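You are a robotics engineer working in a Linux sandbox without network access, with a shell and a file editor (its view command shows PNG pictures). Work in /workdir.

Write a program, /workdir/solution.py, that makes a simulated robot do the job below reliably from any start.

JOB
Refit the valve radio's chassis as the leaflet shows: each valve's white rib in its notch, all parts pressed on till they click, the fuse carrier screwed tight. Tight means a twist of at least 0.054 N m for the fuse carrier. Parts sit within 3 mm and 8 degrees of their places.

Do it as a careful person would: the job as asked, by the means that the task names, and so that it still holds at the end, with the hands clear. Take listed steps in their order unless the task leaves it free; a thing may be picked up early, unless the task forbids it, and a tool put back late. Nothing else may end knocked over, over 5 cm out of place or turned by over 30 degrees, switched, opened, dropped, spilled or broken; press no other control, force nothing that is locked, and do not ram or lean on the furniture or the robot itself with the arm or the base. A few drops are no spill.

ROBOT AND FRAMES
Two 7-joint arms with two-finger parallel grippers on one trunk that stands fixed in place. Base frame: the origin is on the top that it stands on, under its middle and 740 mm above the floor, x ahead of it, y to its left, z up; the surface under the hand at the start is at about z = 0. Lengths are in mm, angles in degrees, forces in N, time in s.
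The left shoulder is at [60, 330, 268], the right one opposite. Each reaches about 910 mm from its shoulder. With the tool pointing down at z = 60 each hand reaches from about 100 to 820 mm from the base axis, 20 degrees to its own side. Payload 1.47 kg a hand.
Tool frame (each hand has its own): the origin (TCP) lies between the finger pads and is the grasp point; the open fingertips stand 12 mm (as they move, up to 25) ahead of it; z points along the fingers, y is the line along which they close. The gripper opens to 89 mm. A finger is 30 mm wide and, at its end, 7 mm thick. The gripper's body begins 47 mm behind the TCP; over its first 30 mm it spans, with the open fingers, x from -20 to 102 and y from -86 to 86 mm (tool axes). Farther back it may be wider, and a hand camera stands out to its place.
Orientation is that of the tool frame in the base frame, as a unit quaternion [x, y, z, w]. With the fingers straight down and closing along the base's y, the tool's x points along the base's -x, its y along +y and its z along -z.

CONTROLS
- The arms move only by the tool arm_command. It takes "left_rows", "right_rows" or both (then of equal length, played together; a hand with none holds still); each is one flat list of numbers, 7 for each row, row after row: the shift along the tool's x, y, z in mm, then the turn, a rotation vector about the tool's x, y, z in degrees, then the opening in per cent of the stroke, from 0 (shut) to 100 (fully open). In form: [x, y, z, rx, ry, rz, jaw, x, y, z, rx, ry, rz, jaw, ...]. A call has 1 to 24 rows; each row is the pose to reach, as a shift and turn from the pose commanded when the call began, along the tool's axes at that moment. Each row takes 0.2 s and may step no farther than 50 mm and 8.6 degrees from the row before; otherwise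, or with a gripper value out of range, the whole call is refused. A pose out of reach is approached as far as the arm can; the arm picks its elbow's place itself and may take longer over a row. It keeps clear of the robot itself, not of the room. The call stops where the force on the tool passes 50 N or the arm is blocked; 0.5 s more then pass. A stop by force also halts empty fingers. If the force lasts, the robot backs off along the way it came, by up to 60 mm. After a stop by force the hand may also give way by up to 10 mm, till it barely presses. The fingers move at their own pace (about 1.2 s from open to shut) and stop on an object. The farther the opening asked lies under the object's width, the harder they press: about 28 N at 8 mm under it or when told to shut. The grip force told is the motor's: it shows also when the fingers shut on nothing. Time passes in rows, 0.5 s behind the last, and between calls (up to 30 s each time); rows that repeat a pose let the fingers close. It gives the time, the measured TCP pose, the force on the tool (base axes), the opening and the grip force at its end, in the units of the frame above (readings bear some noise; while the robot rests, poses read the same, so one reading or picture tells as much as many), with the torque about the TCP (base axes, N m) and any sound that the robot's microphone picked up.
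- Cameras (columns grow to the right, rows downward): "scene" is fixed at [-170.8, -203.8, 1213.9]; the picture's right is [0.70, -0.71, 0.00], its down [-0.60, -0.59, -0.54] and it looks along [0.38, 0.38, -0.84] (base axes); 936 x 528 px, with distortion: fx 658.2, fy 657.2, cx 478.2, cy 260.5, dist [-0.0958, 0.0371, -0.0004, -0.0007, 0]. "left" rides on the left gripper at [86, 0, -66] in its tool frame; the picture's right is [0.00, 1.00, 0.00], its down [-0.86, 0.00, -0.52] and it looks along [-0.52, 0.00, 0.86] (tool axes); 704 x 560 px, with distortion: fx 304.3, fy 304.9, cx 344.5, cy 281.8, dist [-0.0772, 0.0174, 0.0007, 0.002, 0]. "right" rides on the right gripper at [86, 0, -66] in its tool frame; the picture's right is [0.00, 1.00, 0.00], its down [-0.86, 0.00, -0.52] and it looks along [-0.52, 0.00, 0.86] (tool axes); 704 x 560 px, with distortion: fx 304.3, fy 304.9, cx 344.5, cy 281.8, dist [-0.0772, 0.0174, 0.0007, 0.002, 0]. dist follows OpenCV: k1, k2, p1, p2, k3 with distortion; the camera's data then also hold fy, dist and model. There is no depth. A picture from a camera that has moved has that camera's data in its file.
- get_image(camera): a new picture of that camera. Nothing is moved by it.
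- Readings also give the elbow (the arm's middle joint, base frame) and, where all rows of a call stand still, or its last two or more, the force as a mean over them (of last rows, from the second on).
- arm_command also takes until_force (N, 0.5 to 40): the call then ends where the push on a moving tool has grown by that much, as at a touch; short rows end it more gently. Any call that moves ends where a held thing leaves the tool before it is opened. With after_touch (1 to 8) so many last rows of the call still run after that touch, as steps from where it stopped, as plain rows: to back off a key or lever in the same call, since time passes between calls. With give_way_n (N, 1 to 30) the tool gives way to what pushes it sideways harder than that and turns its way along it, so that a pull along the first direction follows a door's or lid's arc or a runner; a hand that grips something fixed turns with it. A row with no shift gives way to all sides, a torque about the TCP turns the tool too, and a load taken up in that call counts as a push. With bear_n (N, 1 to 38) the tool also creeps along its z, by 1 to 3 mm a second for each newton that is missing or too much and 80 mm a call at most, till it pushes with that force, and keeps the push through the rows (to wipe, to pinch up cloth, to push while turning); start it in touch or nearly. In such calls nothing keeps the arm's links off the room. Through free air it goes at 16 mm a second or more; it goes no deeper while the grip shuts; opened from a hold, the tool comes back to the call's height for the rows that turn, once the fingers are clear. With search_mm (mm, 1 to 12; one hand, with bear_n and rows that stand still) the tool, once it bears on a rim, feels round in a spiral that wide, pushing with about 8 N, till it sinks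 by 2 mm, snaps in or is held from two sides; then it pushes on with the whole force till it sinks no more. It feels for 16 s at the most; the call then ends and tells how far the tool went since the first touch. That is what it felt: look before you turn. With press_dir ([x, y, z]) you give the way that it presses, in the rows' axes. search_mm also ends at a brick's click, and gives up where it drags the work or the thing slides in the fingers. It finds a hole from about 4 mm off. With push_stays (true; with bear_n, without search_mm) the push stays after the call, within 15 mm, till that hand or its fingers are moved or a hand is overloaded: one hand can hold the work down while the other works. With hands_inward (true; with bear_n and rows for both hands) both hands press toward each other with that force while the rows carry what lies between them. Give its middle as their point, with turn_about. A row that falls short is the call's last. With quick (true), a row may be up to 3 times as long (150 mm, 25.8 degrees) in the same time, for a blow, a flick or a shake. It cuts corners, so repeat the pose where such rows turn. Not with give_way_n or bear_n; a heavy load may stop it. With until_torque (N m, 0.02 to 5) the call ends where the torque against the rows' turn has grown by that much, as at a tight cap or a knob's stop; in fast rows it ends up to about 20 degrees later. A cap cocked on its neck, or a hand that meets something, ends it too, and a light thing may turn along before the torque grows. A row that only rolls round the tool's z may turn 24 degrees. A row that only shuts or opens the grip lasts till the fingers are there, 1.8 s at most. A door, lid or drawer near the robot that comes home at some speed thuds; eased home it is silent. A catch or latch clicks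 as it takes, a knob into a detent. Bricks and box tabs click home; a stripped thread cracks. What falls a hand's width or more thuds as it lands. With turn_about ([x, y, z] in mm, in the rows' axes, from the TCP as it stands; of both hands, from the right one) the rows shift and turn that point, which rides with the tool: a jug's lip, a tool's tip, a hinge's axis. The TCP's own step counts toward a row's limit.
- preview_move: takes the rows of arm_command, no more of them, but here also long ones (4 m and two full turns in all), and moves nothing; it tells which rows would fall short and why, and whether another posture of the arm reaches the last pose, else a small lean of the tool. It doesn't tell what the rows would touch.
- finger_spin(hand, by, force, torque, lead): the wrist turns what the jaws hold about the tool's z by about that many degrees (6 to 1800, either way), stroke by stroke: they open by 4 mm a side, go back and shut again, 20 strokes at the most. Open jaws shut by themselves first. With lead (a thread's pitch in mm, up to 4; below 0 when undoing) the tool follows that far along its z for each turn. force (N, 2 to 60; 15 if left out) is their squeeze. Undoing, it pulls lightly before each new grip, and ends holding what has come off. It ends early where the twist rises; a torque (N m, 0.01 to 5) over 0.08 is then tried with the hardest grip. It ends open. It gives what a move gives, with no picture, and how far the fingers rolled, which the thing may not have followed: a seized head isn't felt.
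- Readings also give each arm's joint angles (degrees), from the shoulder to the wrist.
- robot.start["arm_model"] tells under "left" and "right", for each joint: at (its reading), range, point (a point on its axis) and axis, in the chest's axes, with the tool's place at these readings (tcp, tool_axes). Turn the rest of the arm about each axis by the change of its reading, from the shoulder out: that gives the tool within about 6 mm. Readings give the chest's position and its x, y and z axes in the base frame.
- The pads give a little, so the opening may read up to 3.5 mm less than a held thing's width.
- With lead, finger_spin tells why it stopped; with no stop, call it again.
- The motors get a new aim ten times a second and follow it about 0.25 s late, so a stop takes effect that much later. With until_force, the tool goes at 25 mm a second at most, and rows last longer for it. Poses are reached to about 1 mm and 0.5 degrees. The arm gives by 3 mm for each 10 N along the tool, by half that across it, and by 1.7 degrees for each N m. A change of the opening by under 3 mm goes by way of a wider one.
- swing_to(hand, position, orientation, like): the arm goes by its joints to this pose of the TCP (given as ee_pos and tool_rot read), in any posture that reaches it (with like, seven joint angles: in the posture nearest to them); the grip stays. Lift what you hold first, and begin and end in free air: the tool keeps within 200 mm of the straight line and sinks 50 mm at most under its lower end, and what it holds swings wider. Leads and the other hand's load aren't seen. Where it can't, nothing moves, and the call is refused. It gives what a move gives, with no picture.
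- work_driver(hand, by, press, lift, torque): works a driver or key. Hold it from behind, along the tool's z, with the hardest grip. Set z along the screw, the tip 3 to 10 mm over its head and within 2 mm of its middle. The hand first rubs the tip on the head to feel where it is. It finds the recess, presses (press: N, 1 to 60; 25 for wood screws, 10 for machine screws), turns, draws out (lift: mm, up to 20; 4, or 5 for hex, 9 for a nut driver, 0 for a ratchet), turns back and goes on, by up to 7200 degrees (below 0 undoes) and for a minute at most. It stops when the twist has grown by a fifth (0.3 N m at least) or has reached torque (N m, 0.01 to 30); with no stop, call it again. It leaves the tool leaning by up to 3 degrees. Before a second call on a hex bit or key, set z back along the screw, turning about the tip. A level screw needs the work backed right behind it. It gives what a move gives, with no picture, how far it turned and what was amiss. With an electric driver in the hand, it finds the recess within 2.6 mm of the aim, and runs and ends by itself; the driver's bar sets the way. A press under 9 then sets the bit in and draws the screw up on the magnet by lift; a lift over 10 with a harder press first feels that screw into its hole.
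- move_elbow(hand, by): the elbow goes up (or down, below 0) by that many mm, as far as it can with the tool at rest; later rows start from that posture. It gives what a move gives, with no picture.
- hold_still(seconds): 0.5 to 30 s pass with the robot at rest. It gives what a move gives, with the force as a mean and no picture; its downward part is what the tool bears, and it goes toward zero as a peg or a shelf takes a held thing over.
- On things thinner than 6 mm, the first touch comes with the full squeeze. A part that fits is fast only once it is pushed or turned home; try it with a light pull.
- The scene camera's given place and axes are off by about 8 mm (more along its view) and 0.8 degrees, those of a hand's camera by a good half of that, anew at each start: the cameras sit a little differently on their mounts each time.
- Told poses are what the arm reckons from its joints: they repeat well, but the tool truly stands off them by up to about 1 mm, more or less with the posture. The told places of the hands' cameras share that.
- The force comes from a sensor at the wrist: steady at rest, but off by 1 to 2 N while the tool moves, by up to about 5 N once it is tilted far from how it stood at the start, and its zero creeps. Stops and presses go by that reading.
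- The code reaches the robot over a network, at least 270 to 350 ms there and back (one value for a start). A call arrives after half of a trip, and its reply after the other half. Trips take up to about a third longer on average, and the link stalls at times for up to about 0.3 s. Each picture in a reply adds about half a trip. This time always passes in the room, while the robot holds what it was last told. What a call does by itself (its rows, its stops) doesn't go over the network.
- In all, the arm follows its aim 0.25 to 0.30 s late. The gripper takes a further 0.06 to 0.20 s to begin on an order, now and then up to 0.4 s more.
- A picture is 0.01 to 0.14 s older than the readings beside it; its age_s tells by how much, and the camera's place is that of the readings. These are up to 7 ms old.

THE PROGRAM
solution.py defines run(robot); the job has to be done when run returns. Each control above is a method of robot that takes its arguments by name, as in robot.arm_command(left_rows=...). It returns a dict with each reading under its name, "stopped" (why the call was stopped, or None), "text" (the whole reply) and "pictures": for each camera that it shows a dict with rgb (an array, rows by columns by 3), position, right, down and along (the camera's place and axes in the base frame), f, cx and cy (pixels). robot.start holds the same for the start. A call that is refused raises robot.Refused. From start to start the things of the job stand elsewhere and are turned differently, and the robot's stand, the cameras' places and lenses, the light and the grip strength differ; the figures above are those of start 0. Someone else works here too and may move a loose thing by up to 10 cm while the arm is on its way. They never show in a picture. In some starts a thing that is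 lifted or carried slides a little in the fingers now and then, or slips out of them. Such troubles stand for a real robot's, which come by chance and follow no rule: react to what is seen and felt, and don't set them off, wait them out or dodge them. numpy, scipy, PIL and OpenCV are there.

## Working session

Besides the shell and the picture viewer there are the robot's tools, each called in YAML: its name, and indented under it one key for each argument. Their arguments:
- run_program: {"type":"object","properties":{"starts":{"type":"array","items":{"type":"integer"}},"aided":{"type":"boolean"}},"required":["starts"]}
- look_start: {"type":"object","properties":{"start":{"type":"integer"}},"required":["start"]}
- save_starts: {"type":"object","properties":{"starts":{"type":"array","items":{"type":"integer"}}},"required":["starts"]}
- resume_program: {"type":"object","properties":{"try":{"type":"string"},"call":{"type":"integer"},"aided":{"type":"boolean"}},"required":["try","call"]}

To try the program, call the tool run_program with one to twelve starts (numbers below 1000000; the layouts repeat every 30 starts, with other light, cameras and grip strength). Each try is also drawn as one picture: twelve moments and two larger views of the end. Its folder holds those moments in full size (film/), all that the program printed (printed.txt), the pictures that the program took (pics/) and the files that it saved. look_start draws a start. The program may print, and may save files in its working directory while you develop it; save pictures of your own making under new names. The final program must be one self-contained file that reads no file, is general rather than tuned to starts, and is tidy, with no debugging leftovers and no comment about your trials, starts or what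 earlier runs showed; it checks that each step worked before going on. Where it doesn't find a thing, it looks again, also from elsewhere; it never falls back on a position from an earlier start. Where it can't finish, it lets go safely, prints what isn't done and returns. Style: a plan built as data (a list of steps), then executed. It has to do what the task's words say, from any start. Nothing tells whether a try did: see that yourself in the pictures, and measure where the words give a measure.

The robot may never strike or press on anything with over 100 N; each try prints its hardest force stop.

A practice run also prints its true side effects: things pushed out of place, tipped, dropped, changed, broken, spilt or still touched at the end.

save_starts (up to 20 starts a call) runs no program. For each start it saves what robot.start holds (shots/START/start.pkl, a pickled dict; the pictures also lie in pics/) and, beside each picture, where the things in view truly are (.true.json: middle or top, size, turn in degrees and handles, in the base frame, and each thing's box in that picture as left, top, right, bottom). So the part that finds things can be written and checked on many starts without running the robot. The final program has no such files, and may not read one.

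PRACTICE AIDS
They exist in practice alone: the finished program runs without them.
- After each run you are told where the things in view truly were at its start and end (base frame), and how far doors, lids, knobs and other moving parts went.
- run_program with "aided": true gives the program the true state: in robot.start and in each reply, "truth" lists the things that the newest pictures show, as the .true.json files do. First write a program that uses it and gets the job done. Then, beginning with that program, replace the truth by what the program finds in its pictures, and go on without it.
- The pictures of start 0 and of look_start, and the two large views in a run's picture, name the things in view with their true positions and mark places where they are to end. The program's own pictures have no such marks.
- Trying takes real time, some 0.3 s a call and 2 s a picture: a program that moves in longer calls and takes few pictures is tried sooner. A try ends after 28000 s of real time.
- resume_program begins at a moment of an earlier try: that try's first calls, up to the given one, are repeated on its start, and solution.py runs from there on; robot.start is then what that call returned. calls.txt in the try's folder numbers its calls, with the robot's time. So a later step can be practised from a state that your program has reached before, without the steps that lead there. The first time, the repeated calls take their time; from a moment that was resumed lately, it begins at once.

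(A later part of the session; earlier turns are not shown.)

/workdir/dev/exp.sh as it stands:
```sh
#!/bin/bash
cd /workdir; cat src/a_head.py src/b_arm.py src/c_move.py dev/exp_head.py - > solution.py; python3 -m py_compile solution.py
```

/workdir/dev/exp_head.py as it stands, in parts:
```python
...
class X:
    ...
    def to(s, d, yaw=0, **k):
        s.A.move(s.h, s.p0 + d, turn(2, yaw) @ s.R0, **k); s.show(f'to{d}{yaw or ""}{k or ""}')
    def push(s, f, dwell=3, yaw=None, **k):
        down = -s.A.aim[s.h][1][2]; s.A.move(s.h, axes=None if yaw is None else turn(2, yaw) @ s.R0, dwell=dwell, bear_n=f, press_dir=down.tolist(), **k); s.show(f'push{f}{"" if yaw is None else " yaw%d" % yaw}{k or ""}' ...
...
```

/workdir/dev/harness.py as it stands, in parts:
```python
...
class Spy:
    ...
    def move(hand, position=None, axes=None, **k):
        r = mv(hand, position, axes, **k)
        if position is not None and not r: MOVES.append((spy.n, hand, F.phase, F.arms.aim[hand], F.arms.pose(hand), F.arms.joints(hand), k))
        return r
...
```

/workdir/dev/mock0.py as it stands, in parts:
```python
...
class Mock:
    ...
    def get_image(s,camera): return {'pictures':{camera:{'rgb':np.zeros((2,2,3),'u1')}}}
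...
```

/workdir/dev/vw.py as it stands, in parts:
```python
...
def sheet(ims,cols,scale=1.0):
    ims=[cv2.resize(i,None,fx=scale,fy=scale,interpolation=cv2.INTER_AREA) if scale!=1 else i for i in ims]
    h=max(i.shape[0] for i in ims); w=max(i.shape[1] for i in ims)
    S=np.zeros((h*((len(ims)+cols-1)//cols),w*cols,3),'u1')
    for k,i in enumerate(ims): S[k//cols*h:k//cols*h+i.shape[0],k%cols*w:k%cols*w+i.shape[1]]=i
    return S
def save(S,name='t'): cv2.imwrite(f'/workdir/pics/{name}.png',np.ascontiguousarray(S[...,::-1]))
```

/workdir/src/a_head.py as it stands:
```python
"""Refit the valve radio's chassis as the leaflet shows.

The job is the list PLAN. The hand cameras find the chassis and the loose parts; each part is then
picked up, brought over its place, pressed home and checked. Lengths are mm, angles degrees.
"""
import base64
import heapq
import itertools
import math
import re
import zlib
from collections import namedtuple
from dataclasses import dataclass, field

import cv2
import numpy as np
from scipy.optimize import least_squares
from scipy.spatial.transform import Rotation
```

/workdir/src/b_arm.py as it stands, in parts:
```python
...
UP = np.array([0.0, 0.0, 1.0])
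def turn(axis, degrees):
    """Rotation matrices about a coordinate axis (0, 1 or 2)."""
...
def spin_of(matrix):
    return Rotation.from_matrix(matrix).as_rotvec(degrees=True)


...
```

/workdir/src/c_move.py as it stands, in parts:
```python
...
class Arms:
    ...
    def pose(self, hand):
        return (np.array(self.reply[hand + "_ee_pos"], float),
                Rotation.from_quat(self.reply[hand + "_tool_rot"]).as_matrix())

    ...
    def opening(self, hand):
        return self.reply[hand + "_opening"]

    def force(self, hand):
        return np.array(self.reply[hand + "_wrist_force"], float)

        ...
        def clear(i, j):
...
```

```bash
cd /workdir; grep -n "pop" runs/012_start90/log.txt runs/011_start8/log.txt | cut -c1-220; grep -n "== fit" runs/012_start97/log.txt runs/012_start90/log.txt | cut -c1-120 | tail -n 22; cat dev/vw.py; ls runs/012_start93/pics | head -n 8; ls runs/00[1-7]* | head -n 40
```

```text
runs/012_start90/log.txt:818:   773 arm_c l 1702.4 {'until_force': 4} [341.4 506.4 114.3] F [-0.3  1.5 -0.5] M -0.23 -0.04 -0.02 o 38.4 26.6 TOUCH; the commanded pose now lies on th heard: pop
runs/012_start97/log.txt:358:== fit screening can [302.0 115.2  45.0] tcp z 109.2
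runs/012_start97/log.txt:379:== fit screening can [302.2  -4.8  45.1] tcp z 108.1
runs/012_start90/log.txt:62:== fit brown knob [252.5 365.2  47.2] tcp z 81.3
runs/012_start90/log.txt:83:== fit brown knob [253.0 301.5  47.3] tcp z 79.5
runs/012_start90/log.txt:104:== fit brown knob [253.4 237.6  47.3] tcp z 76.4
runs/012_start90/log.txt:134:== fit purple coil [270.1 429.0  44.5] tcp z 85.8
runs/012_start90/log.txt:154:== fit yellow coil [269.9 474.0  44.5] tcp z 82.8
runs/012_start90/log.txt:175:== fit green coil [269.6 519.0  44.5] tcp z 83.0
runs/012_start90/log.txt:217:== fit fuse carrier [409.5 225.9  84.5] tcp z 122.7
runs/012_start90/log.txt:597:== fit white voltage link [409.2 263.1  81.6] tcp z 116.2
runs/012_start90/log.txt:621:== fit orange capacitor [407.3 384.0  44.5] tcp z 92.6
runs/012_start90/log.txt:643:== fit orange capacitor [407.7 327.0  44.5] tcp z 93.5
runs/012_start90/log.txt:664:== fit square filter can [343.8 446.6  44.5] tcp z 86.8
runs/012_start90/log.txt:685:== fit square filter can [344.7 326.6  44.5] tcp z 86.3
runs/012_start90/log.txt:706:== fit blue valve [345.2 266.6  44.5] tcp z 97.5
runs/012_start90/log.txt:727:== fit gold valve [344.3 386.6  44.5] tcp z 96.4
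runs/012_start90/log.txt:748:== fit red valve [343.3 506.6  44.5] tcp z 97.3
runs/012_start90/log.txt:769:== fit silver valve [406.8 444.1  44.5] tcp z 104.5
runs/012_start90/log.txt:790:== fit black valve [406.3 507.1  44.5] tcp z 114.5
runs/012_start90/log.txt:811:== fit screening can [343.3 506.6  44.5] tcp z 104.5
runs/012_start90/log.txt:836:== fit screening can [344.2 386.6  44.5] tcp z 104.9
runs/012_start90/log.txt:858:== fit screening can [345.2 266.6  44.5] tcp z 104.5
import pickle,glob,cv2,numpy as np
def folder(n): return (glob.glob(f'/workdir/runs/008_start{n}')+glob.glob(f'/workdir/runs/009_start{n}')+glob.glob(f'/workdir/runs/010_start{n}'))[0]
def views(n):
    V=pickle.load(open(folder(n)+'/views.pkl','rb'))
    for p in V: p['rgb']=cv2.imdecode(p['rgb'],1)
    return V
def sheet(ims,cols,scale=1.0):
    ims=[cv2.resize(i,None,fx=scale,fy=scale,interpolation=cv2.INTER_AREA) if scale!=1 else i for i in ims]
    h=max(i.shape[0] for i in ims); w=max(i.shape[1] for i in ims)
    S=np.zeros((h*((len(ims)+cols-1)//cols),w*cols,3),'u1')
    for k,i in enumerate(ims): S[k//cols*h:k//cols*h+i.shape[0],k%cols*w:k%cols*w+i.shape[1]]=i
    return S
def save(S,name='t'): cv2.imwrite(f'/workdir/pics/{name}.png',np.ascontiguousarray(S[...,::-1]))
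000_left.json
000_left.png
000_right.json
000_right.png
000_scene.json
000_scene.png
004_right.json
004_right.png
runs/002_start1:
pics

runs/004_start8:
a0.pkl
a0.png
calls.txt
film
film.png
l0.pkl
l0.png
l1.pkl
l1.png
l2.pkl
l2.png
l3.pkl
l3.png
l4.pkl
l4.png
l5.pkl
l5.png
l6.pkl
l6.png
l7.pkl
l7.png
l8.pkl
l8.png
l9.pkl
l9.png
pics
printed.txt
solution.py

runs/005_start8:
c00.pkl
c00.png
c01.pkl
c01.png
c02.pkl
c02.png
```

```bash
cd /workdir; sed -n 836,842p runs/012_start90/log.txt | cut -c1-200; sed -n 843,846p runs/012_start90/log.txt | cut -c1-250; grep -A12 "== fit screening" runs/011_start8/log.txt | tail -n 13 | cut -c1-220; python3 - <<'EOF'
import sys; sys.path.insert(0,'dev')
from vw import *
ims=[cv2.imread(f'runs/004_start8/l{i}.png')[...,::-1] for i in range(10)]
save(sheet(ims,4,.5))
EOF
```

```text
== fit screening can [344.2 386.6  44.5] tcp z 104.9
   790 swing l 1733.3  [537.0 164.4 294.4] F [-0.6  1.5 -0.5] M -0.25 -0.08 -0.03 o 38.8 27.1 
   791 swing l 1736.2  [344.4 386.7 224.4] F [-0.7  1.4 -0.6] M -0.23 -0.1 -0.02 o 38.8 26.5 
   792 look l chassis 159/193 [-0.6  0.4 -0.4] held true-est(tool) [1.6 0.2 1.0]  tilt 0 cpu 0.3
   793 arm_c l 1738.8  [343.5 387.5 186.6] F [-0.6  1.5 -0.7] M -0.24 -0.09 -0.02 o 38.8 26.8 
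   794 look l chassis 142/179 [-0.7  0.2 -0.1] held true-est(tool) [ 1.7  1.0 -0.2]  tilt 0 cpu 0.2
   795 arm_c l 1740.9  [343.1 386.5 187.6] F [-0.4  1.5 -0.7] M -0.23 -0.06 -0.02 o 38.8 27.0 
   796 arm_c l 1745.9 {'until_force': 4} [343.1 386.6 114.2] F [-0.8  1.5 -1.0] M -0.28 -0.03 -0.03 o 38.8 26.6 TOUCH; the commanded pose now lies on th
   797 arm_c l 1748.2 {'bear_n': 8, 'search_mm': 3} [342.2 386.6 105.8] F [-1.3  1.4 -0.2] M -0.29 -0.12 -0.01 o 38.8 27.2 it sank and bears again, or is held from the left went: [-1.1, 0.1, -0.8] heard: snap
   798 arm_c l 1749.8  [342.2 386.6 105.8] F [-0.5  1.6 -0.5] M -0.26 -0.07 -0.02 o 48.8 0.1 
   799 arm_c l 1751.9  [341.9 387.0 224.6] F [-0.3  1.6 -0.5] M -0.26 -0.05 -0.02 o 48.8 0.1 
== fit screening can [351.7  -5.3  45.4] tcp z 105.4
   769 swing l 1523.7  [352.2  -4.9 202.1] F [ 0.0 -0.2  0.5] Mz 0.01 o 38.9 20.9 
   770 look l chassis 137/193 [-0.3 -0.1 -0.2] held true-est(tool) [ 1.6  1.1 -0.1]  tilt 0 cpu 0.4
   771 arm_c l 1525.9  [351.9  -6.2 186.6] F [-0.1 -0.1  0.7] Mz 0.01 o 38.9 21.1 
   772 look l chassis 127/178 [-0.3  0.1 -0.2] held true-est(tool) [ 1.6 -0.1 -0.6]  tilt 0 cpu 0.3
   773 arm_c l 1527.9  [352.4  -4.7 187.8] F [0.0 0.1 0.5] Mz 0.01 o 38.9 21.0 
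   774 arm_c l 1533.3 {'until_force': 4} [352.8  -4.8 105.7] F [ 2.0  1.2 -0.3] Mz 0.0 o 38.9 20.5 the force on the tool changed by as much as was as heard: snap
   775 arm_c l 1535.1  [352.1  -5.3 106.6] F [ 0.0 -0.1  0.8] Mz 0.01 o 48.8 0.1 
   776 arm_c l 1537.0  [351.9  -5.1 202.4] F [ 0.4 -0.1  0.7] Mz 0.0 o 48.8 0.0 
   777 look l chassis 138/201 [-0.7  0.4  0.0] target true-est [-0.3 -0.3 -0.4]  tilt 0 doubt 0.0 trust 0.0 UNSEEN cpu 0.6
   778 swing l 1540.4  [376.8 514.8 392.6] F [-0.3  0.3  0.9] Mz 0.01 o 48.8 0.0 
   779 swing r 1541.5  [ 155.6 -684.8  391.9] F [-0.3  0.2 -0.4] Mz -0.02 o 41.2 0.0 
END 1541.5
```

View /workdir/pics/t.png

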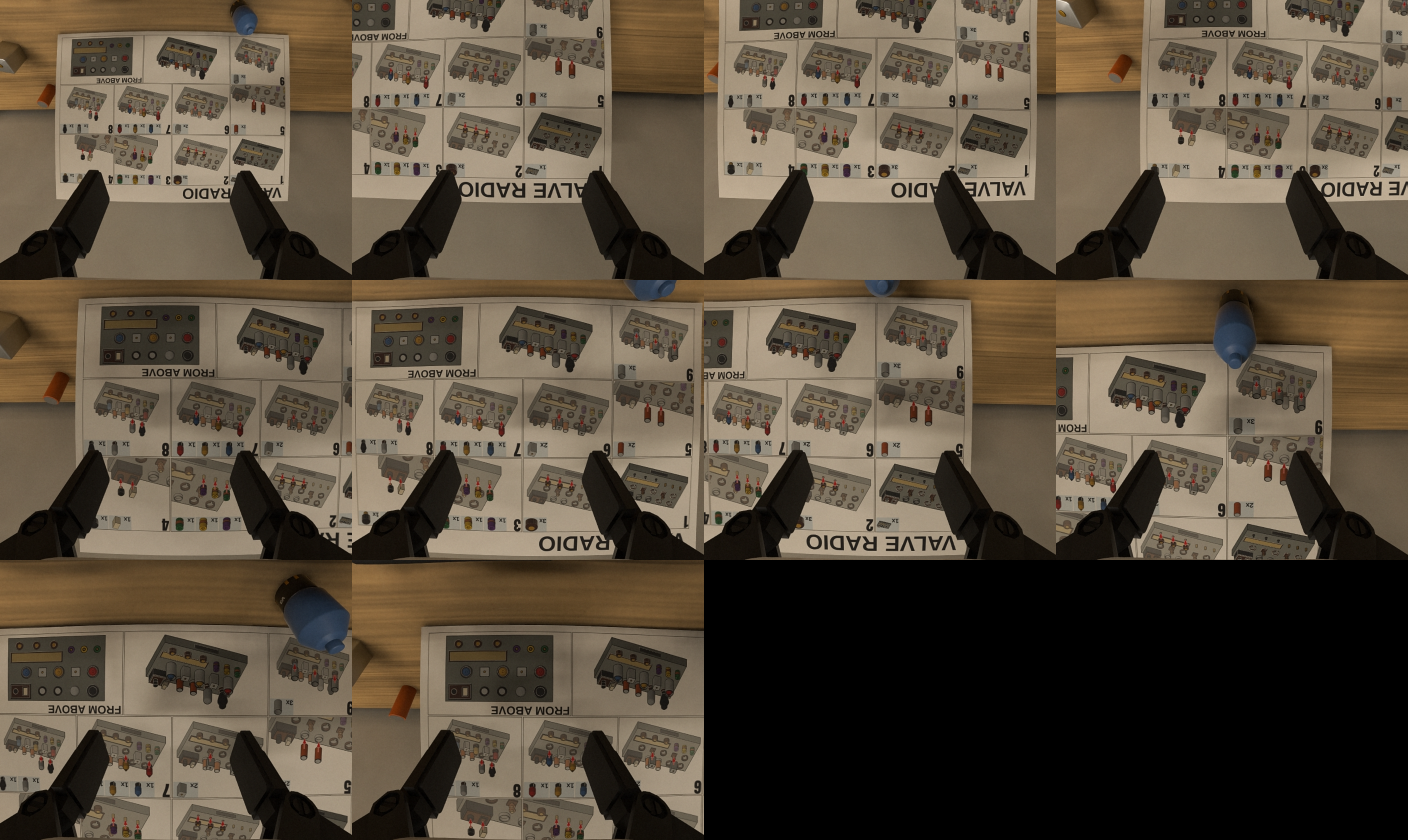

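```bash
cd /workdir; grep -n "== fit red\|TROUBLE" runs/011_start8/log.txt runs/012_start97/log.txt | tail -n 8 | cut -c1-150; dev/exp.sh <<'EOF'
def run(robot):
    x = X(robot, 'right'); A = x.A; here = lambda: A.pose('right')[0] - x.p0
    def r(*v): return tuple(round(float(a), 1) for a in v)
    x.to((-1.7, 1, 75))
    for k in (1, 2):
        c = (-1.7 + 4.2 * k, 1 - 119.9 * k)
        x.to(r(*c, 75), dwell=1); x.to(r(*c, -14), step=4, until_force=4)
        if here()[2] > -8: x.push(8, search_mm=3)
        if 'snap' in A.sounds: break
        x.to(r(*here()[:2], 75), step=10)
    c = here()
    for dz in range(1, 9): x.to(r(*(c + (0, 0, dz))), dwell=1)
EOF
```

```text
runs/012_start97/log.txt:332:TROUBLE the right arm finds no clear way
runs/012_start97/log.txt:334:TROUBLE the right arm finds no clear way
runs/012_start97/log.txt:336:TROUBLE the right arm finds no clear way
runs/012_start97/log.txt:338:TROUBLE the right arm finds no clear way
runs/012_start97/log.txt:340:TROUBLE the right arm finds no clear way
runs/012_start97/log.txt:342:TROUBLE the right arm finds no clear way
runs/012_start97/log.txt:344:TROUBLE the right arm finds no clear way
runs/012_start97/log.txt:346:TROUBLE the right arm finds no clear way
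```

resume_program:
  try: "012_start93"
  call: 498

```text
start 93: the program ran to its end; ended at 1043 s after 14 calls; force stops 0; side effects: vr screen2 is still touched; picture: runs/016_start93/film.png
truly, at the start (base frame, mm): radio chassis middle [209.0, 23.0, 48.0], turned -89.0 degrees; red valve middle [442.0, 110.0, 38.0], turned -70.0 degrees; screening can middle [382.0, 16.0, 32.0], turned 89.0 degrees; screening can middle [515.0, -232.0, 32.0], turned 35.0 degrees; blue valve middle [250.0, 368.0, 38.0], turned -23.0 degrees; screening can middle [253.0, -214.0, 32.0], turned -76.0 degrees; square filter can middle [325.0, -208.0, 26.0], turned -123.0 degrees; square filter can middle [407.0, -176.0, 26.0], turned 147.0 degrees; black valve middle [364.0, 249.0, 48.0], turned -89.0 degrees; silver valve middle [389.0, 172.0, 46.0], turned -134.0 degrees; orange capacitor middle [458.0, -45.0, 29.0], turned -177.0 degrees; orange capacitor middle [346.0, -275.0, 29.0], turned -86.0 degrees; fuse carrier middle [175.0, 285.0, 14.0], turned -65.0 degrees; white voltage link middle [364.0, -41.0, 12.0], turned 137.0 degrees; green wave coil middle [264.0, 257.0, 18.0], turned 159.0 degrees; yellow wave coil middle [323.0, 317.0, 18.0], turned 9.0 degrees
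truly, at the end (base frame, mm): radio chassis middle [208.0, 24.0, 48.0], turned -88.0 degrees; red valve middle [214.0, 160.0, 83.0], turned -88.0 degrees; screening can middle [382.0, 16.0, 32.0], turned 89.0 degrees; gold valve middle [219.0, 40.0, 83.0], turned -88.0 degrees; screening can middle [515.0, -232.0, 32.0], turned 35.0 degrees; blue valve middle [223.0, -80.0, 83.0], turned -88.0 degrees; screening can middle [224.0, -80.0, 86.0], turned 105.0 degrees; square filter can middle [217.0, 100.0, 71.0], turned -88.0 degrees; square filter can middle [221.0, -20.0, 71.0], turned -178.0 degrees; black valve middle [278.0, 162.0, 93.0], turned -88.0 degrees; silver valve middle [280.0, 99.0, 91.0], turned -88.0 degrees; orange capacitor middle [285.0, -17.0, 75.0], turned 78.0 degrees; orange capacitor middle [281.0, 38.0, 75.0], turned -143.0 degrees; fuse carrier middle [289.0, -119.0, 97.0], turned 106.0 degrees; white voltage link middle [287.0, -82.0, 95.0], turned 92.0 degrees; green wave coil middle [140.0, 170.0, 63.0], turned 101.0 degrees
to(-1.7, 1, 75) [-2.1  1.1 75.2] rot [0.0 0.0 0.0] F [-0.7  0.2 -0.6] M -0.1 -0.08 0.02 o 39.2 28.0 
to(2.5, -118.9, 75.0){'dwell': 1} [   2.0 -119.4   74.0] rot [ 0.0  0.0 -0.1] F [-0.1  0.5 -1.0] M -0.15 0.02 0.03 o 39.2 28.1 
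to(2.5, -118.9, -14.0){'step': 4, 'until_force': 4} [   2.0 -119.0  -10.0] rot [0.0 0.0 0.0] F [-0.4  0.2 -0.7] M -0.17 -0.04 0.02 o 39.2 28.4 ose now lies on the row's line
to(2.0, -119.0, 75.0){'step': 10} [   1.7 -119.2   75.1] rot [ 0.0  0.0 -0.1] F [-0.7  0.1 -0.8] M -0.09 -0.09 0.02 o 39.2 28.7 
to(6.7, -238.8, 75.0){'dwell': 1} [   6.6 -239.3   74.6] rot [ 0.0  0.0 -0.1] F [-0.2  0.0 -0.6] M -0.07 0.0 0.01 o 39.2 27.9 
to(6.7, -238.8, -14.0){'step': 4, 'until_force': 4} [   6.4 -239.0   -9.8] rot [0.0 0.0 0.0] F [-1.9 -1.1 -0.4] M -0.07 -0.12 0.03 o 39.2 28.1 ose now lies on the row's line heard: snap
to(6.4, -239.0, -8.8){'dwell': 1} [   6.7 -238.6   -7.5] rot [ 0.1 -0.1 -0.0] F [-0.4 -0.2 -0.9] M -0.06 -0.03 0.03 o 39.2 28.3  heard: pop
to(6.4, -239.0, -7.8){'dwell': 1} [   6.8 -238.5   -7.4] rot [0.0 0.0 0.0] F [-0.6 -0.3 -1.1] M -0.05 -0.06 0.02 o 39.2 27.6 
to(6.4, -239.0, -6.8){'dwell': 1} [   6.8 -238.6   -6.5] rot [0.0 0.0 0.0] F [-0.9  0.0 -1.2] M -0.08 -0.12 0.02 o 39.2 27.7 
to(6.4, -239.0, -5.8){'dwell': 1} [   6.8 -238.6   -5.7] rot [0.0 0.0 0.0] F [-0.8 -0.2 -1.1] M -0.04 -0.11 0.02 o 39.2 27.8 
to(6.4, -239.0, -4.8){'dwell': 1} [   6.7 -238.5   -4.6] rot [0.0 0.0 0.0] F [-0.6 -0.2 -0.6] M -0.04 -0.07 0.01 o 39.2 27.0 
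to(6.4, -239.0, -3.8){'dwell': 1} [   6.8 -238.7   -3.8] rot [0.0 0.0 0.0] F [-0.4 -0.2 -0.8] M -0.06 -0.04 0.02 o 39.2 28.3 
to(6.4, -239.0, -2.8){'dwell': 1} [   6.7 -238.5   -2.0] rot [0.0 0.0 0.0] F [-0.6 -0.3 -1.4] M -0.02 -0.06 0.02 o 39.2 27.7 
to(6.4, -239.0, -1.8){'dwell': 1} [   6.6 -238.6   -1.0] rot [0.0 0.0 0.0] F [-0.7 -0.2 -1.2] M -0.04 -0.09 0.01 o 39.2 27.8
```

```bash
cd /workdir; grep -A11 "== fit orange" runs/012_start93/log.txt | cut -c1-250 | head -n 26; grep -n " 5[0-9][0-9]\.[0-9] s" runs/012_start93/calls.txt | awk 'NR%6==0' | head -n 3; tail -n 1 /tmp/train4.log
```

```text
== fit orange capacitor [283.9  35.1  44.6] tcp z 93.0
   292 swing l 614.9  [283.6  35.3 177.0] F [-0.2 -0.1 -0.4] M 0.01 -0.04 0.0 o 24.8 28.1 
   293 look l chassis 164/228 [ 0.6 -0.4 -0.1] held true-est(tool) [-0.4 -0.7 -0.6]  tilt 0 cpu 0.4
   294 arm_c l 617.9  [284.8  34.7 110.7] F [ 0.0 -0.3 -0.4] M 0.03 0.0 0.01 o 24.8 27.6 
   295 look l chassis 134/205 [ 0.6 -0.2  0.2] held true-est(tool) [-0.2 -0.3  0.7]  tilt 0 cpu 0.2
   296 arm_c l 619.8  [284.7  35.0 111.8] F [ 0.2 -0.1 -0.4] M 0.01 0.01 0.0 o 24.8 27.6 
   297 arm_c l 621.4 {'until_force': 4} [284.6  35.3 104.6] F [-0.3  0.5  0.3] M 0.02 0.0 0.0 o 24.8 27.2 TOUCH; the commanded pose now lies on th
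   298 arm_c l 624.8 {'bear_n': 8, 'search_mm': 3} [283.8  36.6  98.5] F [0.2 0.1 0.3] M 0.02 0.0 0.01 o 24.8 27.7 it sank and bears again, or is held from the left went: [-0.8, 1.4, -5.8]
   299 arm_c l 626.4 {'bear_n': 8} [284.0  36.4  98.4] F [-2.0  2.8  7.5] M 0.12 0.12 -0.01 o 24.8 27.8 
   300 arm_c l 628.0 {'bear_n': 12} [284.0  36.5  97.9] F [-3.3  4.4 11.8] M 0.17 0.17 0.01 o 24.8 28.0 
TROUBLE the orange capacitor does not click home
   301 arm_c l 629.7  [283.8  37.9 172.0] F [ 0.1 -0.2 -0.4] M 0.02 0.01 0.01 o 24.8 27.8 
--
== fit orange capacitor [283.9  35.1  44.6] tcp z 93.5
   320 swing l 664.1  [284.2  35.6 176.7] F [ 0.2  0.2 -0.4] M -0.03 0.02 0.0 o 24.8 28.0 
   321 look l chassis 165/224 [ 0.2 -0.0 -0.0] held true-est(tool) [2.0 0.4 0.2]  tilt 0 cpu 0.6
   322 arm_c l 667.2  [285.0  35.3 112.3] F [ 0.2 -0.2 -0.3] M 0.02 0.01 0.0 o 24.8 27.6 
   323 look l chassis 122/161 [ 0.3 -0.0  0.3] held true-est(tool) [2.4 0.5 0.6]  tilt 0 cpu 0.2
   324 arm_c l 669.1  [285.0  35.2 112.5] F [ 0.1 -0.1 -0.3] M 0.0 0.01 0.0 o 24.8 27.7 
   325 arm_c l 670.8 {'until_force': 4} [283.0  35.2 103.9] F [-2.2  0.2  0.7] M 0.06 0.16 0.0 o 24.8 27.0 TOUCH; the commanded pose now lies on th
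   326 arm_c l 682.4 {'bear_n': 8, 'search_mm': 3} [281.5  34.5  94.5] F [0.0 0.2 0.3] M -0.03 0.04 -0.03 o 24.8 28.0 it sank and bears again, or is held from the left went: [-1.4, -0.8, -6.5] heard: snap
   327 arm_c l 683.7  [281.5  34.5  94.4] F [0.2 0.1 0.3] M -0.01 0.01 0.0 o 34.4 0.0 
   328 arm_c l 685.6  [280.9  34.8 177.7] F [ 0.5 -0.2 -0.1] M 0.02 0.07 0.0 o 34.4 0.1 
   329 look l chassis 169/228 [ 0.3 -0.0 -0.0] target true-est [-0.0  1.3  1.4]  tilt 3 doubt 0.0 trust 0.0 UNSEEN cpu 0.6
== pick orange capacitor left [571.1 478.5   0.0] pitch 0 cost 12 standing
--
243:243 532.4 s swing_to
249:249 541.8 s arm_command
255:255 551.4 s swing_to
24500 3888 loss 0.2337 h 0.111 miss 0.176 fp 0.132 rib miss 0.671 fp 0.409
```

```bash
cd /workdir; grep -n " 619.8 s" runs/012_start93/calls.txt; dev/exp.sh <<'EOF'
def run(robot):
    x = X(robot, 'left'); A = x.A; here = lambda: A.pose('left')[0] - x.p0
    print(x.p0)
    for dy in np.arange(-2, 3.1, 1):
        s = ''
        for dx in np.arange(-4, 1.1, 1):
            A.sounds.clear()
            A.move('left', x.p0 + (*here()[:2], -3), x.R0, step=10)
            A.move('left', x.p0 + (dx, dy, -3), x.R0, dwell=1)
            A.move('left', x.p0 + (dx, dy, -22), x.R0, step=3, until_force=4)
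            p = here(); F = A.force('left') - x.F0
            s += '(%.1f,%.1f: %.1f%s|%.0f,%.0f,%.0f) ' % (p[0], p[1], p[2] + x.p0[2] - 93, '*' * ('snap' in A.sounds), *F)
        print(s)
EOF
```

```text
296:296 619.8 s arm_command
```

resume_program:
  try: "012_start93"
  call: 296

```text
start 93: the program ran to its end; ended at 762 s after 108 calls; force stops 0; side effects: vr capacitor0 is still touched; picture: runs/017_start93/film.png
truly, at the start (base frame, mm): radio chassis middle [209.0, 23.0, 48.0], turned -89.0 degrees; red valve middle [442.0, 110.0, 38.0], turned -70.0 degrees; screening can middle [382.0, 16.0, 32.0], turned 89.0 degrees; screening can middle [515.0, -232.0, 32.0], turned 35.0 degrees; blue valve middle [250.0, 368.0, 38.0], turned -23.0 degrees; screening can middle [253.0, -214.0, 32.0], turned -76.0 degrees; square filter can middle [325.0, -208.0, 26.0], turned -123.0 degrees; square filter can middle [407.0, -176.0, 26.0], turned 147.0 degrees; black valve middle [364.0, 249.0, 48.0], turned -89.0 degrees; silver valve middle [389.0, 172.0, 46.0], turned -134.0 degrees; orange capacitor middle [458.0, -45.0, 29.0], turned -177.0 degrees; orange capacitor middle [346.0, -275.0, 29.0], turned -86.0 degrees; fuse carrier middle [175.0, 285.0, 14.0], turned -65.0 degrees; white voltage link middle [364.0, -41.0, 12.0], turned 137.0 degrees; green wave coil middle [264.0, 257.0, 18.0], turned 159.0 degrees; yellow wave coil middle [323.0, 317.0, 18.0], turned 9.0 degrees
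truly, at the end (base frame, mm): radio chassis middle [209.0, 23.0, 48.0], turned -89.0 degrees; red valve middle [442.0, 110.0, 38.0], turned -70.0 degrees; screening can middle [382.0, 16.0, 32.0], turned 89.0 degrees; screening can middle [515.0, -232.0, 32.0], turned 35.0 degrees; blue valve middle [250.0, 368.0, 38.0], turned -23.0 degrees; screening can middle [253.0, -214.0, 32.0], turned -76.0 degrees; square filter can middle [325.0, -208.0, 26.0], turned -123.0 degrees; square filter can middle [407.0, -176.0, 26.0], turned 147.0 degrees; black valve middle [364.0, 249.0, 48.0], turned -89.0 degrees; silver valve middle [389.0, 172.0, 46.0], turned -134.0 degrees; orange capacitor middle [287.0, 40.0, 86.0], turned 138.0 degrees; orange capacitor middle [346.0, -275.0, 29.0], turned -86.0 degrees; fuse carrier middle [289.0, -121.0, 97.0], turned 105.0 degrees; white voltage link middle [288.0, -84.0, 95.0], turned 91.0 degrees; green wave coil middle [143.0, 169.0, 63.0], turned 101.0 degrees; yellow wave coil middle [145.0, 124.0, 63.0], turned 13.0 degrees
[284.8  35.0 111.8]
(-3.9,-2.0: 12.9|-0,0,1) (-3.7,-1.8: 12.6|0,-0,0) (-1.4,-2.3: 12.9|-0,0,1) (-1.1,-2.1: 12.7|-0,0,1) (0.1,-2.5: 12.5|-0,0,1) (0.9,-0.8: 12.7|-0,0,1) 
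(-3.6,-1.7: 12.6|-0,1,1) (-3.6,-0.9: 12.6|0,0,1) (-1.7,-0.9: 11.8|-0,1,0) (-0.7,-0.7: 11.6|-0,0,1) (-0.6,-1.7: 12.7|0,0,1) (1.6,-1.0: 12.6|-1,0,1) 
(-3.8,0.5: 12.5|-0,0,1) (-3.6,-0.1: 12.5|0,0,0) (-2.1,-0.2: 11.5|0,0,0) (-1.1,1.4: 10.1|-0,1,-0) (0.0,-0.5: 12.2|0,0,0) (1.2,-0.3: 12.6|-0,0,1) 
(-2.7,0.9: 11.2|2,2,1) (-4.2,0.8: 12.6|0,0,1) (-1.0,1.3: 9.8|1,0,-0) (-1.3,1.1: 8.7|0,0,-0) (-0.9,1.1: 8.6|-0,0,-0) (0.9,0.9: 12.1|-0,0,0) 
(-3.4,2.0: 12.3|0,-0,0) (-2.9,1.6: 11.0|1,0,0) (-1.5,1.4: 6.9|2,-2,-3) (-1.4,1.8: 7.4|2,-3,-2) (-0.4,2.5: 11.1|-0,-0,1) (0.7,1.8: 11.6|-0,0,0) 
(-3.3,3.6: 12.4|1,-0,0) (-2.5,2.5: 11.1|1,-0,1) (-2.5,2.3: 11.0|1,-1,1) (-1.5,4.1: 12.4|0,-1,0) (-0.2,2.5: 11.5|-1,0,1) (1.4,4.1: 12.6|-0,0,1)
```

```bash
cd /workdir; dev/exp.sh <<'EOF'
def run(robot):
    x = X(robot, 'left'); A = x.A; here = lambda: A.pose('left')[0] - x.p0
    def st(tag): p = here(); F = A.force('left') - x.F0; M = A.reply['left_moment']; return '%s(%.1f,%.1f: %.1f%s|%.0f,%.0f,%.0f|%.2f,%.2f,%.2f) ' % (tag, p[0], p[1], p[2] + x.p0[2] - 93, '*' * ('snap' in A.sounds), *F, *M)
    def push(f, yaw=0, **k): A.move('left', axes=turn(2, yaw) @ x.R0, bear_n=f, press_dir=[0, 0, 1], **{'dwell': 2, **k})
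    for mode in ('twist', 'search', 'force', 'twist', 'search', 'give', 'give'):
        A.move('left', x.p0 + (*here()[:2], -3), x.R0, step=3); s = mode + ' ' + st('up')
        A.move('left', x.p0 + (-1.3, 1.3, -3), x.R0, dwell=1); A.sounds.clear()
        A.move('left', x.p0 + (-1.3, 1.3, -22), x.R0, step=3, until_force=4); s += st('T')
        for k in range(4):
            if 'snap' in A.sounds: break
            if mode == 'twist': push(6, 20 * (-1) ** k)
            if mode == 'search': push(8, search_mm=2)
            if mode == 'force': push(6 + 3 * k, dwell=6)
            if mode == 'give': A.move('left', A.aim['left'][0] - 3 * UP, step=1, give_way_n=1, dwell=2)
            s += st('')
        print(s)
EOF
```

```text
(no output)
```

resume_program:
  try: "012_start93"
  call: 296

```text
start 93: the program ran to its end; ended at 712 s after 41 calls; force stops 0; side effects: vr capacitor0 is still touched; picture: runs/018_start93/film.png
truly, at the start (base frame, mm): radio chassis middle [209.0, 23.0, 48.0], turned -89.0 degrees; red valve middle [442.0, 110.0, 38.0], turned -70.0 degrees; screening can middle [382.0, 16.0, 32.0], turned 89.0 degrees; screening can middle [515.0, -232.0, 32.0], turned 35.0 degrees; blue valve middle [250.0, 368.0, 38.0], turned -23.0 degrees; screening can middle [253.0, -214.0, 32.0], turned -76.0 degrees; square filter can middle [325.0, -208.0, 26.0], turned -123.0 degrees; square filter can middle [407.0, -176.0, 26.0], turned 147.0 degrees; black valve middle [364.0, 249.0, 48.0], turned -89.0 degrees; silver valve middle [389.0, 172.0, 46.0], turned -134.0 degrees; orange capacitor middle [458.0, -45.0, 29.0], turned -177.0 degrees; orange capacitor middle [346.0, -275.0, 29.0], turned -86.0 degrees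; fuse carrier middle [175.0, 285.0, 14.0], turned -65.0 degrees; white voltage link middle [364.0, -41.0, 12.0], turned 137.0 degrees; green wave coil middle [264.0, 257.0, 18.0], turned 159.0 degrees; yellow wave coil middle [323.0, 317.0, 18.0], turned 9.0 degrees
truly, at the end (base frame, mm): radio chassis middle [209.0, 23.0, 48.0], turned -89.0 degrees; screening can middle [382.0, 16.0, 32.0], turned 89.0 degrees; screening can middle [515.0, -232.0, 32.0], turned 35.0 degrees; blue valve middle [250.0, 368.0, 38.0], turned -23.0 degrees; screening can middle [253.0, -214.0, 32.0], turned -76.0 degrees; square filter can middle [325.0, -208.0, 26.0], turned -123.0 degrees; square filter can middle [407.0, -176.0, 26.0], turned 147.0 degrees; black valve middle [364.0, 249.0, 48.0], turned -89.0 degrees; silver valve middle [389.0, 172.0, 46.0], turned -134.0 degrees; orange capacitor middle [279.0, 40.0, 86.0], turned 138.0 degrees; orange capacitor middle [346.0, -275.0, 29.0], turned -86.0 degrees; fuse carrier middle [289.0, -121.0, 97.0], turned 105.0 degrees; white voltage link middle [288.0, -84.0, 95.0], turned 91.0 degrees; green wave coil middle [143.0, 169.0, 63.0], turned 101.0 degrees; yellow wave coil middle [145.0, 124.0, 63.0], turned 13.0 degrees; purple wave coil middle [220.0, 279.0, 18.0], turned 14.0 degrees
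twist up(-0.2,-0.2: 15.7|0,-0,0|0.03,0.01,0.00) T(-1.6,1.5: 7.9|1,-1,-3|0.00,-0.02,-0.01) (-1.3,0.8: 5.1|-2,4,7|0.11,0.09,-0.07) (-1.3,1.7: 2.9|-2,3,5|0.15,0.06,0.09) (-1.0,1.2: 0.6*|-2,3,5|0.13,0.11,-0.12) 
search up(-1.5,1.6: 13.9*|0,-0,0|0.03,0.02,0.01) T(-1.7,1.8: 7.5|1,-1,-4|-0.05,-0.07,0.01) (-1.0,1.2: 1.6*|-0,1,-0|-0.01,-0.01,-0.12) 
force up(-0.9,1.4: 16.6*|0,-0,-0|0.02,0.03,0.00) T(-0.8,1.1: 9.0|0,-0,-1|0.01,0.01,0.00) (-1.1,1.6: 6.4|-2,3,6|0.08,0.10,0.00) (-0.8,1.2: 5.5|-3,4,9|0.13,0.10,0.01) (-0.6,1.2: 5.2|-4,5,12|0.19,0.13,0.00) (-1.1,1.4: 0.6*|-4,5,14|0.18,0.17,0.02) 
twist up(-0.9,1.6: 7.3*|1,-1,-3|-0.05,-0.01,0.00) T(-1.0,1.2: 7.6|1,-1,-3|-0.03,-0.06,-0.02) (-0.8,1.2: 5.2|0,3,6|0.15,-0.03,-0.08) (-1.0,1.2: 2.6|-2,4,8|0.11,0.13,0.06) (-0.9,1.3: 0.5*|-2,3,8|0.13,0.07,-0.12) 
search up(-1.7,1.4: 13.2*|-0,0,-0|-0.01,0.00,0.00) T(-1.1,1.5: 8.8|1,-0,-1|-0.02,-0.03,-0.01) (-0.9,2.0: 1.7*|0,1,1|0.00,-0.04,-0.02) 
give up(-0.9,1.7: 16.5*|-0,0,0|-0.01,0.00,0.00) T(-1.0,1.4: 7.3|1,-1,-3|-0.05,-0.02,0.02) (-1.1,1.7: 8.5|3,-2,-1|-0.09,-0.07,0.00) (-1.2,1.9: 8.8|3,-3,-1|-0.17,-0.09,0.00) (-1.3,2.1: 8.5|4,-5,-1|-0.24,-0.19,0.00) (-2.1,1.5: 8.3|6,-4,1|-0.18,-0.22,0.00) 
give up(-5.7,4.2: 16.2|0,0,0|-0.01,0.05,0.00) T(-4.1,3.7: 12.7|0,0,1|0.00,0.07,0.00) (-4.6,3.9: 12.7|1,-0,3|-0.05,0.03,0.01) (-5.1,4.1: 12.7|1,-0,5|-0.05,0.02,0.01) (-5.3,4.4: 12.7|1,-1,6|-0.06,0.09,0.02) (-5.4,4.4: 12.7|1,-1,8|-0.02,0.10,0.01)
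```

```bash
cd /workdir; python3 dev/fits.py '01[12]_*' valve | grep -i "FAIL" | cut -c1-200; python3 - <<'EOF'
import glob,re
for f in sorted(glob.glob('runs/01[12]*/log.txt')):
    T=open(f).read().split('== '); s=''
    for b in T:
        if re.match('(pick|fit) black',b):
            s+=' |'+b[:3]+(re.search(r'pitch \d+',b)[0][5:] if b[0]=='p' else '')+' '+' '.join('%s/%s'%(m[2],m[1].split()[0]) for m in re.finditer(r'held true-est\(tool\) \[(.*?)\].*tilt (\d+)',b))+(' F' if 'TROUBLE' in b else '')
            if b[0]=='f': s+=' end '+' '.join(re.findall(r'target true-est (.*?) doubt',b))
    print(f[9:17],s)
EOF
```

```text
start25 527 silver T(0.6,-0.2,9.2|0,-1,1) S(2.2,-4.0,7.1|5,-1,8) P(2.3,-4.0,7.1|6,-1,8) P(2.5,-4.1,7.0|4,-1,12) FAIL
start25 576 black T(0.3,0.4,9.3|0,0,1) S(-0.2,6.2,4.4|-3,-2,10) P(-0.1,6.2,4.3|-2,-1,8) P(1.5,7.7,2.8|-0,1,11) FAIL
start8 685 black T(-0.3,1.4,9.5|0,0,1) S(3.2,3.8,8.1|1,1,9) P(2.9,3.7,8.2|2,-0,8) P(3.4,4.0,8.0|1,1,12) FAIL
start101 704 black T(-0.3,-1.5,7.3|0,-0,1) S(5.1,-2.8,-1.3|-0,1,1) P(5.1,-3.3,-1.5|-2,4,9) P(5.1,-3.7,-1.4|-3,3,10) FAIL
start92 519 gold T(-0.4,-0.4,9.7|0,-1,0) S(2.5,-4.7,10.0|0,1,7) P(2.6,-5.2,10.0|1,1,8) P(2.6,-5.2,9.9|-1,2,14) FAIL
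start92 605 black T(0.3,-0.4,9.8|-0,-0,1) S(2.8,-0.2,9.0|-2,-1,8) P(3.5,-1.1,8.8|-2,-2,8) P(3.6,-1.6,8.6|-2,-3,12) FAIL
start92 647 black T(-1.2,0.4,9.8|0,0,1) S(-0.1,1.4,8.6|-1,0,9) P(0.0,1.5,8.6|-0,1,8) P(0.8,2.2,8.5|0,2,12) FAIL
start99 435 black T(0.6,-0.3,10.6|-0,-0,1) S(-0.6,-4.6,1.2|0,2,2) P(-0.7,-5.8,1.1|-2,3,8) P(-0.7,-5.8,1.0|-3,3,12) FAIL
start25/  |pic 0 1/-0.7 |fit 1/-0.7 1/0.1 F end  |pic 0 0/0.1 |fit 1/-0.9 1/-0.5 end [-0.6 -1.6  0.1] yaw -0.9 tilt 0
start8/l  |pic 0 0/-2.2 |fit 1/-3.3 0/-3.3 F end  |pic 0 1/-1.9 |fit 1/-0.4 1/-1.8 end [ 0.0  0.1 -0.4] yaw -5.2 tilt 0
start100  |pic 15 1/0.3 |pic 0 2/-1.5 |fit 2/-1.0 2/-1.2 end [ 1.9 -0.9  0.1] yaw -1.0 tilt 0
start101  |pic 0 2/-0.8 |fit 9/0.3 9/0.3 F end  |pic 0 2/-0.5 |fit 2/-0.3 2/-0.3 end [-0.8  1.7 -1.1] yaw -0.5 tilt 0
start102  |pic 15 2/-1.6 |fit 2/-1.6 2/-0.9 end [-1.0  0.8 -0.0] yaw 0.9 tilt 0
start90/  |pic 0 2/-0.7 |fit 2/-0.6 2/-1.0 end [-0.1 -2.5  0.5] yaw -0.5 tilt 0
start91/  |pic 0 0/0.5 |fit 1/0.6 0/0.7 end [ 1.2  0.4 -0.8] yaw 0.1 tilt 0
start92/  |pic 0 0/-3.8 |fit 0/-3.9 0/-3.8 F end  |pic 0  F |pic 0 2/-1.2 |fit 2/-0.7 3/-1.0 F end  |pic 0 1/1.1 |fit 1/0.5 1/0.7 end [ 1.9  1.0 -0.2] yaw 0.1 tilt 0
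start93/  |pic 0 1/-1.0 |fit 2/-0.6 2/-0.7 end [-0.0  2.2  0.4] yaw 0.7 tilt 0
start94/  |pic 0 1/1.1 |fit 1/1.7 1/1.7 end [ 0.2 -0.7  0.2] yaw -1.1 tilt 0
start95/  |pic 0 1/-2.4 |fit 1/-3.2 1/-3.4 end [-1.6  1.6  0.0] yaw 0.1 tilt 0
start96/  |pic 30 0/-0.2 |fit 0/-0.9 0/-0.9 end [-0.4  0.3 -0.4] yaw 0.0 tilt 0
start97/  |pic 15  F |pic 15  F |pic 15  F |pic 15  F |pic 15  F |pic 15  F |pic 15  F |pic 45  F
start99/  |pic 0 0/-2.4 |fit 0/-2.7 0/-2.4 F end  |pic 0 1/-0.8 |fit 1/-0.3 1/0.1 end [0.6 1.5 0.3] yaw -0.2 tilt 0
```

```bash
cd /workdir; grep -l crack runs/*/log.txt; grep -h "finge" runs/01[12]*/log.txt | cut -c1-700 | sed -e 's/{[^}]*}//' | sed -n '1,4p;9,30p' | cut -c1-330; grep -ho "heard: .*" runs/01[12]*/log.txt | sort | uniq -c; tail -n 1 /tmp/train4.log
```

```text
   282 finge l 554.2  [247.4 409.5 123.2] F [ 0.3 -0.3  0.5] M 0.05 0.05 0.01 o 28.3 0.1  fingers rolled: 360.0 strokes: 4
   283 finge l 581.5  [247.7 409.1 121.7] F [0.2 0.0 0.6] M 0.0 0.05 0.01 o 28.3 0.2 the twist at the wrist rose to the torque asked for fingers rolled: 301.0 strokes: 4 stopped: the twist at the wrist rose to the torque asked for
   219 finge l 463.1  [435.8 123.1 123.7] F [-0.3 -0.3  0.1] M 0.07 -0.06 0.01 o 28.4 0.0  fingers rolled: 360.0 strokes: 4
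   220 finge l 498.5  [435.4 123.4 121.4] F [-0.4 -0.1  0.0] M 0.04 -0.07 0.01 o 28.4 0.0 the twist at the wrist rose to the torque asked for fingers rolled: 323.0 strokes: 5 stopped: the twist at the wrist rose to the torque asked for
   207 finge l 416.4  [414.6 222.9 138.2] F [ 0.5  0.3 -0.4] M -0.06 0.07 0.01 o 0.0 20.9 the jaws are shut, and hold nothing fingers rolled: 0.0 strokes: 0 stopped: the jaws are shut, and hold nothing
   208 finge l 418.9  [414.6 222.9 138.2] F [ 0.5  0.4 -0.3] M -0.06 0.08 0.01 o 0.0 20.7 the jaws are shut, and hold nothing fingers rolled: 0.0 strokes: 0 stopped: the jaws are shut, and hold nothing
TROUBLE the fuse carrier has slipped out of the fingers
   226 finge l 452.3  [415.1 -46.4 123.5] F [-0.6 -0.2 -0.2] M 0.02 -0.09 -0.01 o 28.5 0.0  fingers rolled: 360.0 strokes: 3
   227 finge l 487.3  [414.8 -46.5 121.6] F [-0.5 -0.3 -0.4] M 0.05 -0.08 0.0 o 28.9 0.1 the twist at the wrist rose to the torque asked for fingers rolled: 314.0 strokes: 4 stopped: the twist at the wrist rose to the torque asked for
   247 finge l 511.3  [415.0   3.9 122.4] F [ 0.2  0.2 -0.2] M -0.03 0.02 -0.03 o 28.5 0.0  fingers rolled: 360.0 strokes: 3
   248 finge l 546.8  [415.2   3.8 121.1] F [0.3 0.3 0.0] M -0.06 0.04 -0.03 o 28.5 0.1 the twist at the wrist rose to the torque asked for fingers rolled: 316.0 strokes: 4 stopped: the twist at the wrist rose to the torque asked for
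   237 finge l 479.5  [ 288.2 -121.1  125.9] F [-0.3  0.1 -0.4] M -0.01 -0.05 0.01 o 28.4 0.0  fingers rolled: 360.0 strokes: 4
   238 finge l 507.9  [ 288.1 -121.2  124.7] F [-0.1  0.1  0.1] M -0.02 -0.02 0.01 o 28.4 0.0  fingers rolled: 360.0 strokes: 4
   239 finge l 523.6  [ 288.2 -121.4  124.3] F [-0.1 -0.1  0.2] M 0.0 -0.02 0.01 o 28.4 0.1 the twist at the wrist rose to the torque asked for fingers rolled: 128.0 strokes: 3 stopped: the twist at the wrist rose to the torque asked for
   268 finge l 555.6  [337.9  -2.7 122.4] F [-0.7  0.0 -0.6] M 0.0 -0.12 -0.01 o 28.5 0.0  fingers rolled: 360.0 strokes: 3
   269 finge l 590.8  [337.8  -2.7 121.5] F [-0.2  0.0 -0.6] M 0.0 -0.04 -0.01 o 28.5 0.1 the twist at the wrist rose to the torque asked for fingers rolled: 316.0 strokes: 4 stopped: the twist at the wrist rose to the torque asked for
   221 finge l 442.2  [416.4 -95.7 124.0] F [ 0.4 -0.1 -0.2] M 0.02 0.06 -0.01 o 28.3 0.1  fingers rolled: 360.0 strokes: 3
   222 finge l 478.7  [416.5 -96.2 122.5] F [ 0.3  0.2 -0.2] M -0.02 0.04 -0.01 o 28.3 0.0 the twist at the wrist rose to the torque asked for fingers rolled: 321.0 strokes: 5 stopped: the twist at the wrist rose to the torque asked for
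   212 finge l 426.9  [402.8 160.1 123.5] F [0.0 0.3 0.3] M -0.04 -0.01 0.01 o 28.4 0.1  fingers rolled: 360.0 strokes: 4
   213 finge l 462.9  [403.2 160.4 122.4] F [-0.3  0.2  0.0] M -0.04 -0.05 0.02 o 28.4 0.1 the twist at the wrist rose to the torque asked for fingers rolled: 320.0 strokes: 5 stopped: the twist at the wrist rose to the torque asked for
      4 heard: pop
      3 heard: pop, snap
    205 heard: snap
39250 6293 loss 0.1840 h 0.098 miss 0.136 fp 0.095 rib miss 0.537 fp 0.393
```

```bash
cd /workdir; grep -n " 523.6 s" runs/012_start93/calls.txt; dev/exp.sh <<'EOF'
def run(robot):
    x = X(robot, 'left'); A = x.A
    g = robot.get_image(camera='left'); print(sorted(g)); print(g['text'][:900])
    A.move('left', jaw=5, dwell=3); s = ''
    for yaw in (0, -2, -4, -6, -8, -10, -12, -15, -18, -22, -26, -30, -26, -22):
        A.move('left', x.p0, turn(2, yaw) @ x.R0, dwell=5)
        s += '%.1f: %s %s  ' % (spin_of(A.pose('left')[1] @ x.R0.T)[2], A.reply['left_moment'][2], A.sounds)
    print(s, A.opening('left'), A.reply['left_finger_force'])
EOF
```

```text
239:239 523.6 s finger_spin
```

resume_program:
  try: "012_start93"
  call: 239

```text
start 93: the program ran to its end; ended at 556 s after 16 calls; force stops 0; side effects: vr fuse is still touched; picture: runs/019_start93/film.png
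truly, at the start (base frame, mm): radio chassis middle [209.0, 23.0, 48.0], turned -89.0 degrees; red valve middle [442.0, 110.0, 38.0], turned -70.0 degrees; screening can middle [382.0, 16.0, 32.0], turned 89.0 degrees; screening can middle [515.0, -232.0, 32.0], turned 35.0 degrees; blue valve middle [250.0, 368.0, 38.0], turned -23.0 degrees; screening can middle [253.0, -214.0, 32.0], turned -76.0 degrees; square filter can middle [325.0, -208.0, 26.0], turned -123.0 degrees; square filter can middle [407.0, -176.0, 26.0], turned 147.0 degrees; black valve middle [364.0, 249.0, 48.0], turned -89.0 degrees; silver valve middle [389.0, 172.0, 46.0], turned -134.0 degrees; orange capacitor middle [458.0, -45.0, 29.0], turned -177.0 degrees; orange capacitor middle [346.0, -275.0, 29.0], turned -86.0 degrees; fuse carrier middle [175.0, 285.0, 14.0], turned -65.0 degrees; white voltage link middle [364.0, -41.0, 12.0], turned 137.0 degrees; green wave coil middle [264.0, 257.0, 18.0], turned 159.0 degrees; yellow wave coil middle [323.0, 317.0, 18.0], turned 9.0 degrees
truly, at the end (base frame, mm): radio chassis middle [209.0, 23.0, 48.0], turned -89.0 degrees; red valve middle [442.0, 110.0, 38.0], turned -70.0 degrees; screening can middle [382.0, 16.0, 32.0], turned 89.0 degrees; screening can middle [515.0, -232.0, 32.0], turned 35.0 degrees; blue valve middle [250.0, 368.0, 38.0], turned -23.0 degrees; screening can middle [253.0, -214.0, 32.0], turned -76.0 degrees; square filter can middle [325.0, -208.0, 26.0], turned -123.0 degrees; square filter can middle [407.0, -176.0, 26.0], turned 147.0 degrees; black valve middle [364.0, 249.0, 48.0], turned -89.0 degrees; silver valve middle [389.0, 172.0, 46.0], turned -134.0 degrees; orange capacitor middle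 [458.0, -45.0, 29.0], turned -177.0 degrees; orange capacitor middle [346.0, -275.0, 29.0], turned -86.0 degrees; fuse carrier middle [289.0, -121.0, 97.0], turned 105.0 degrees; white voltage link middle [364.0, -41.0, 12.0], turned 137.0 degrees; green wave coil middle [143.0, 169.0, 63.0], turned 101.0 degrees; yellow wave coil middle [145.0, 124.0, 63.0], turned 13.0 degrees
['pictures', 'stopped', 'taken', 'text']
taken
0.1: 0.01 []  -2.1: 0.08 []  -4.0: 0.08 []  -5.9: 0.08 []  -8.2: 0.08 []  -9.9: 0.17 []  -12.2: 0.06 []  -15.0: 0.1 []  -17.9: 0.06 []  -21.9: 0.14 []  -26.0: 0.1 []  -30.0: 0.12 []  -26.3: -0.06 []  -22.2: -0.06 []   18.8 27.2
```

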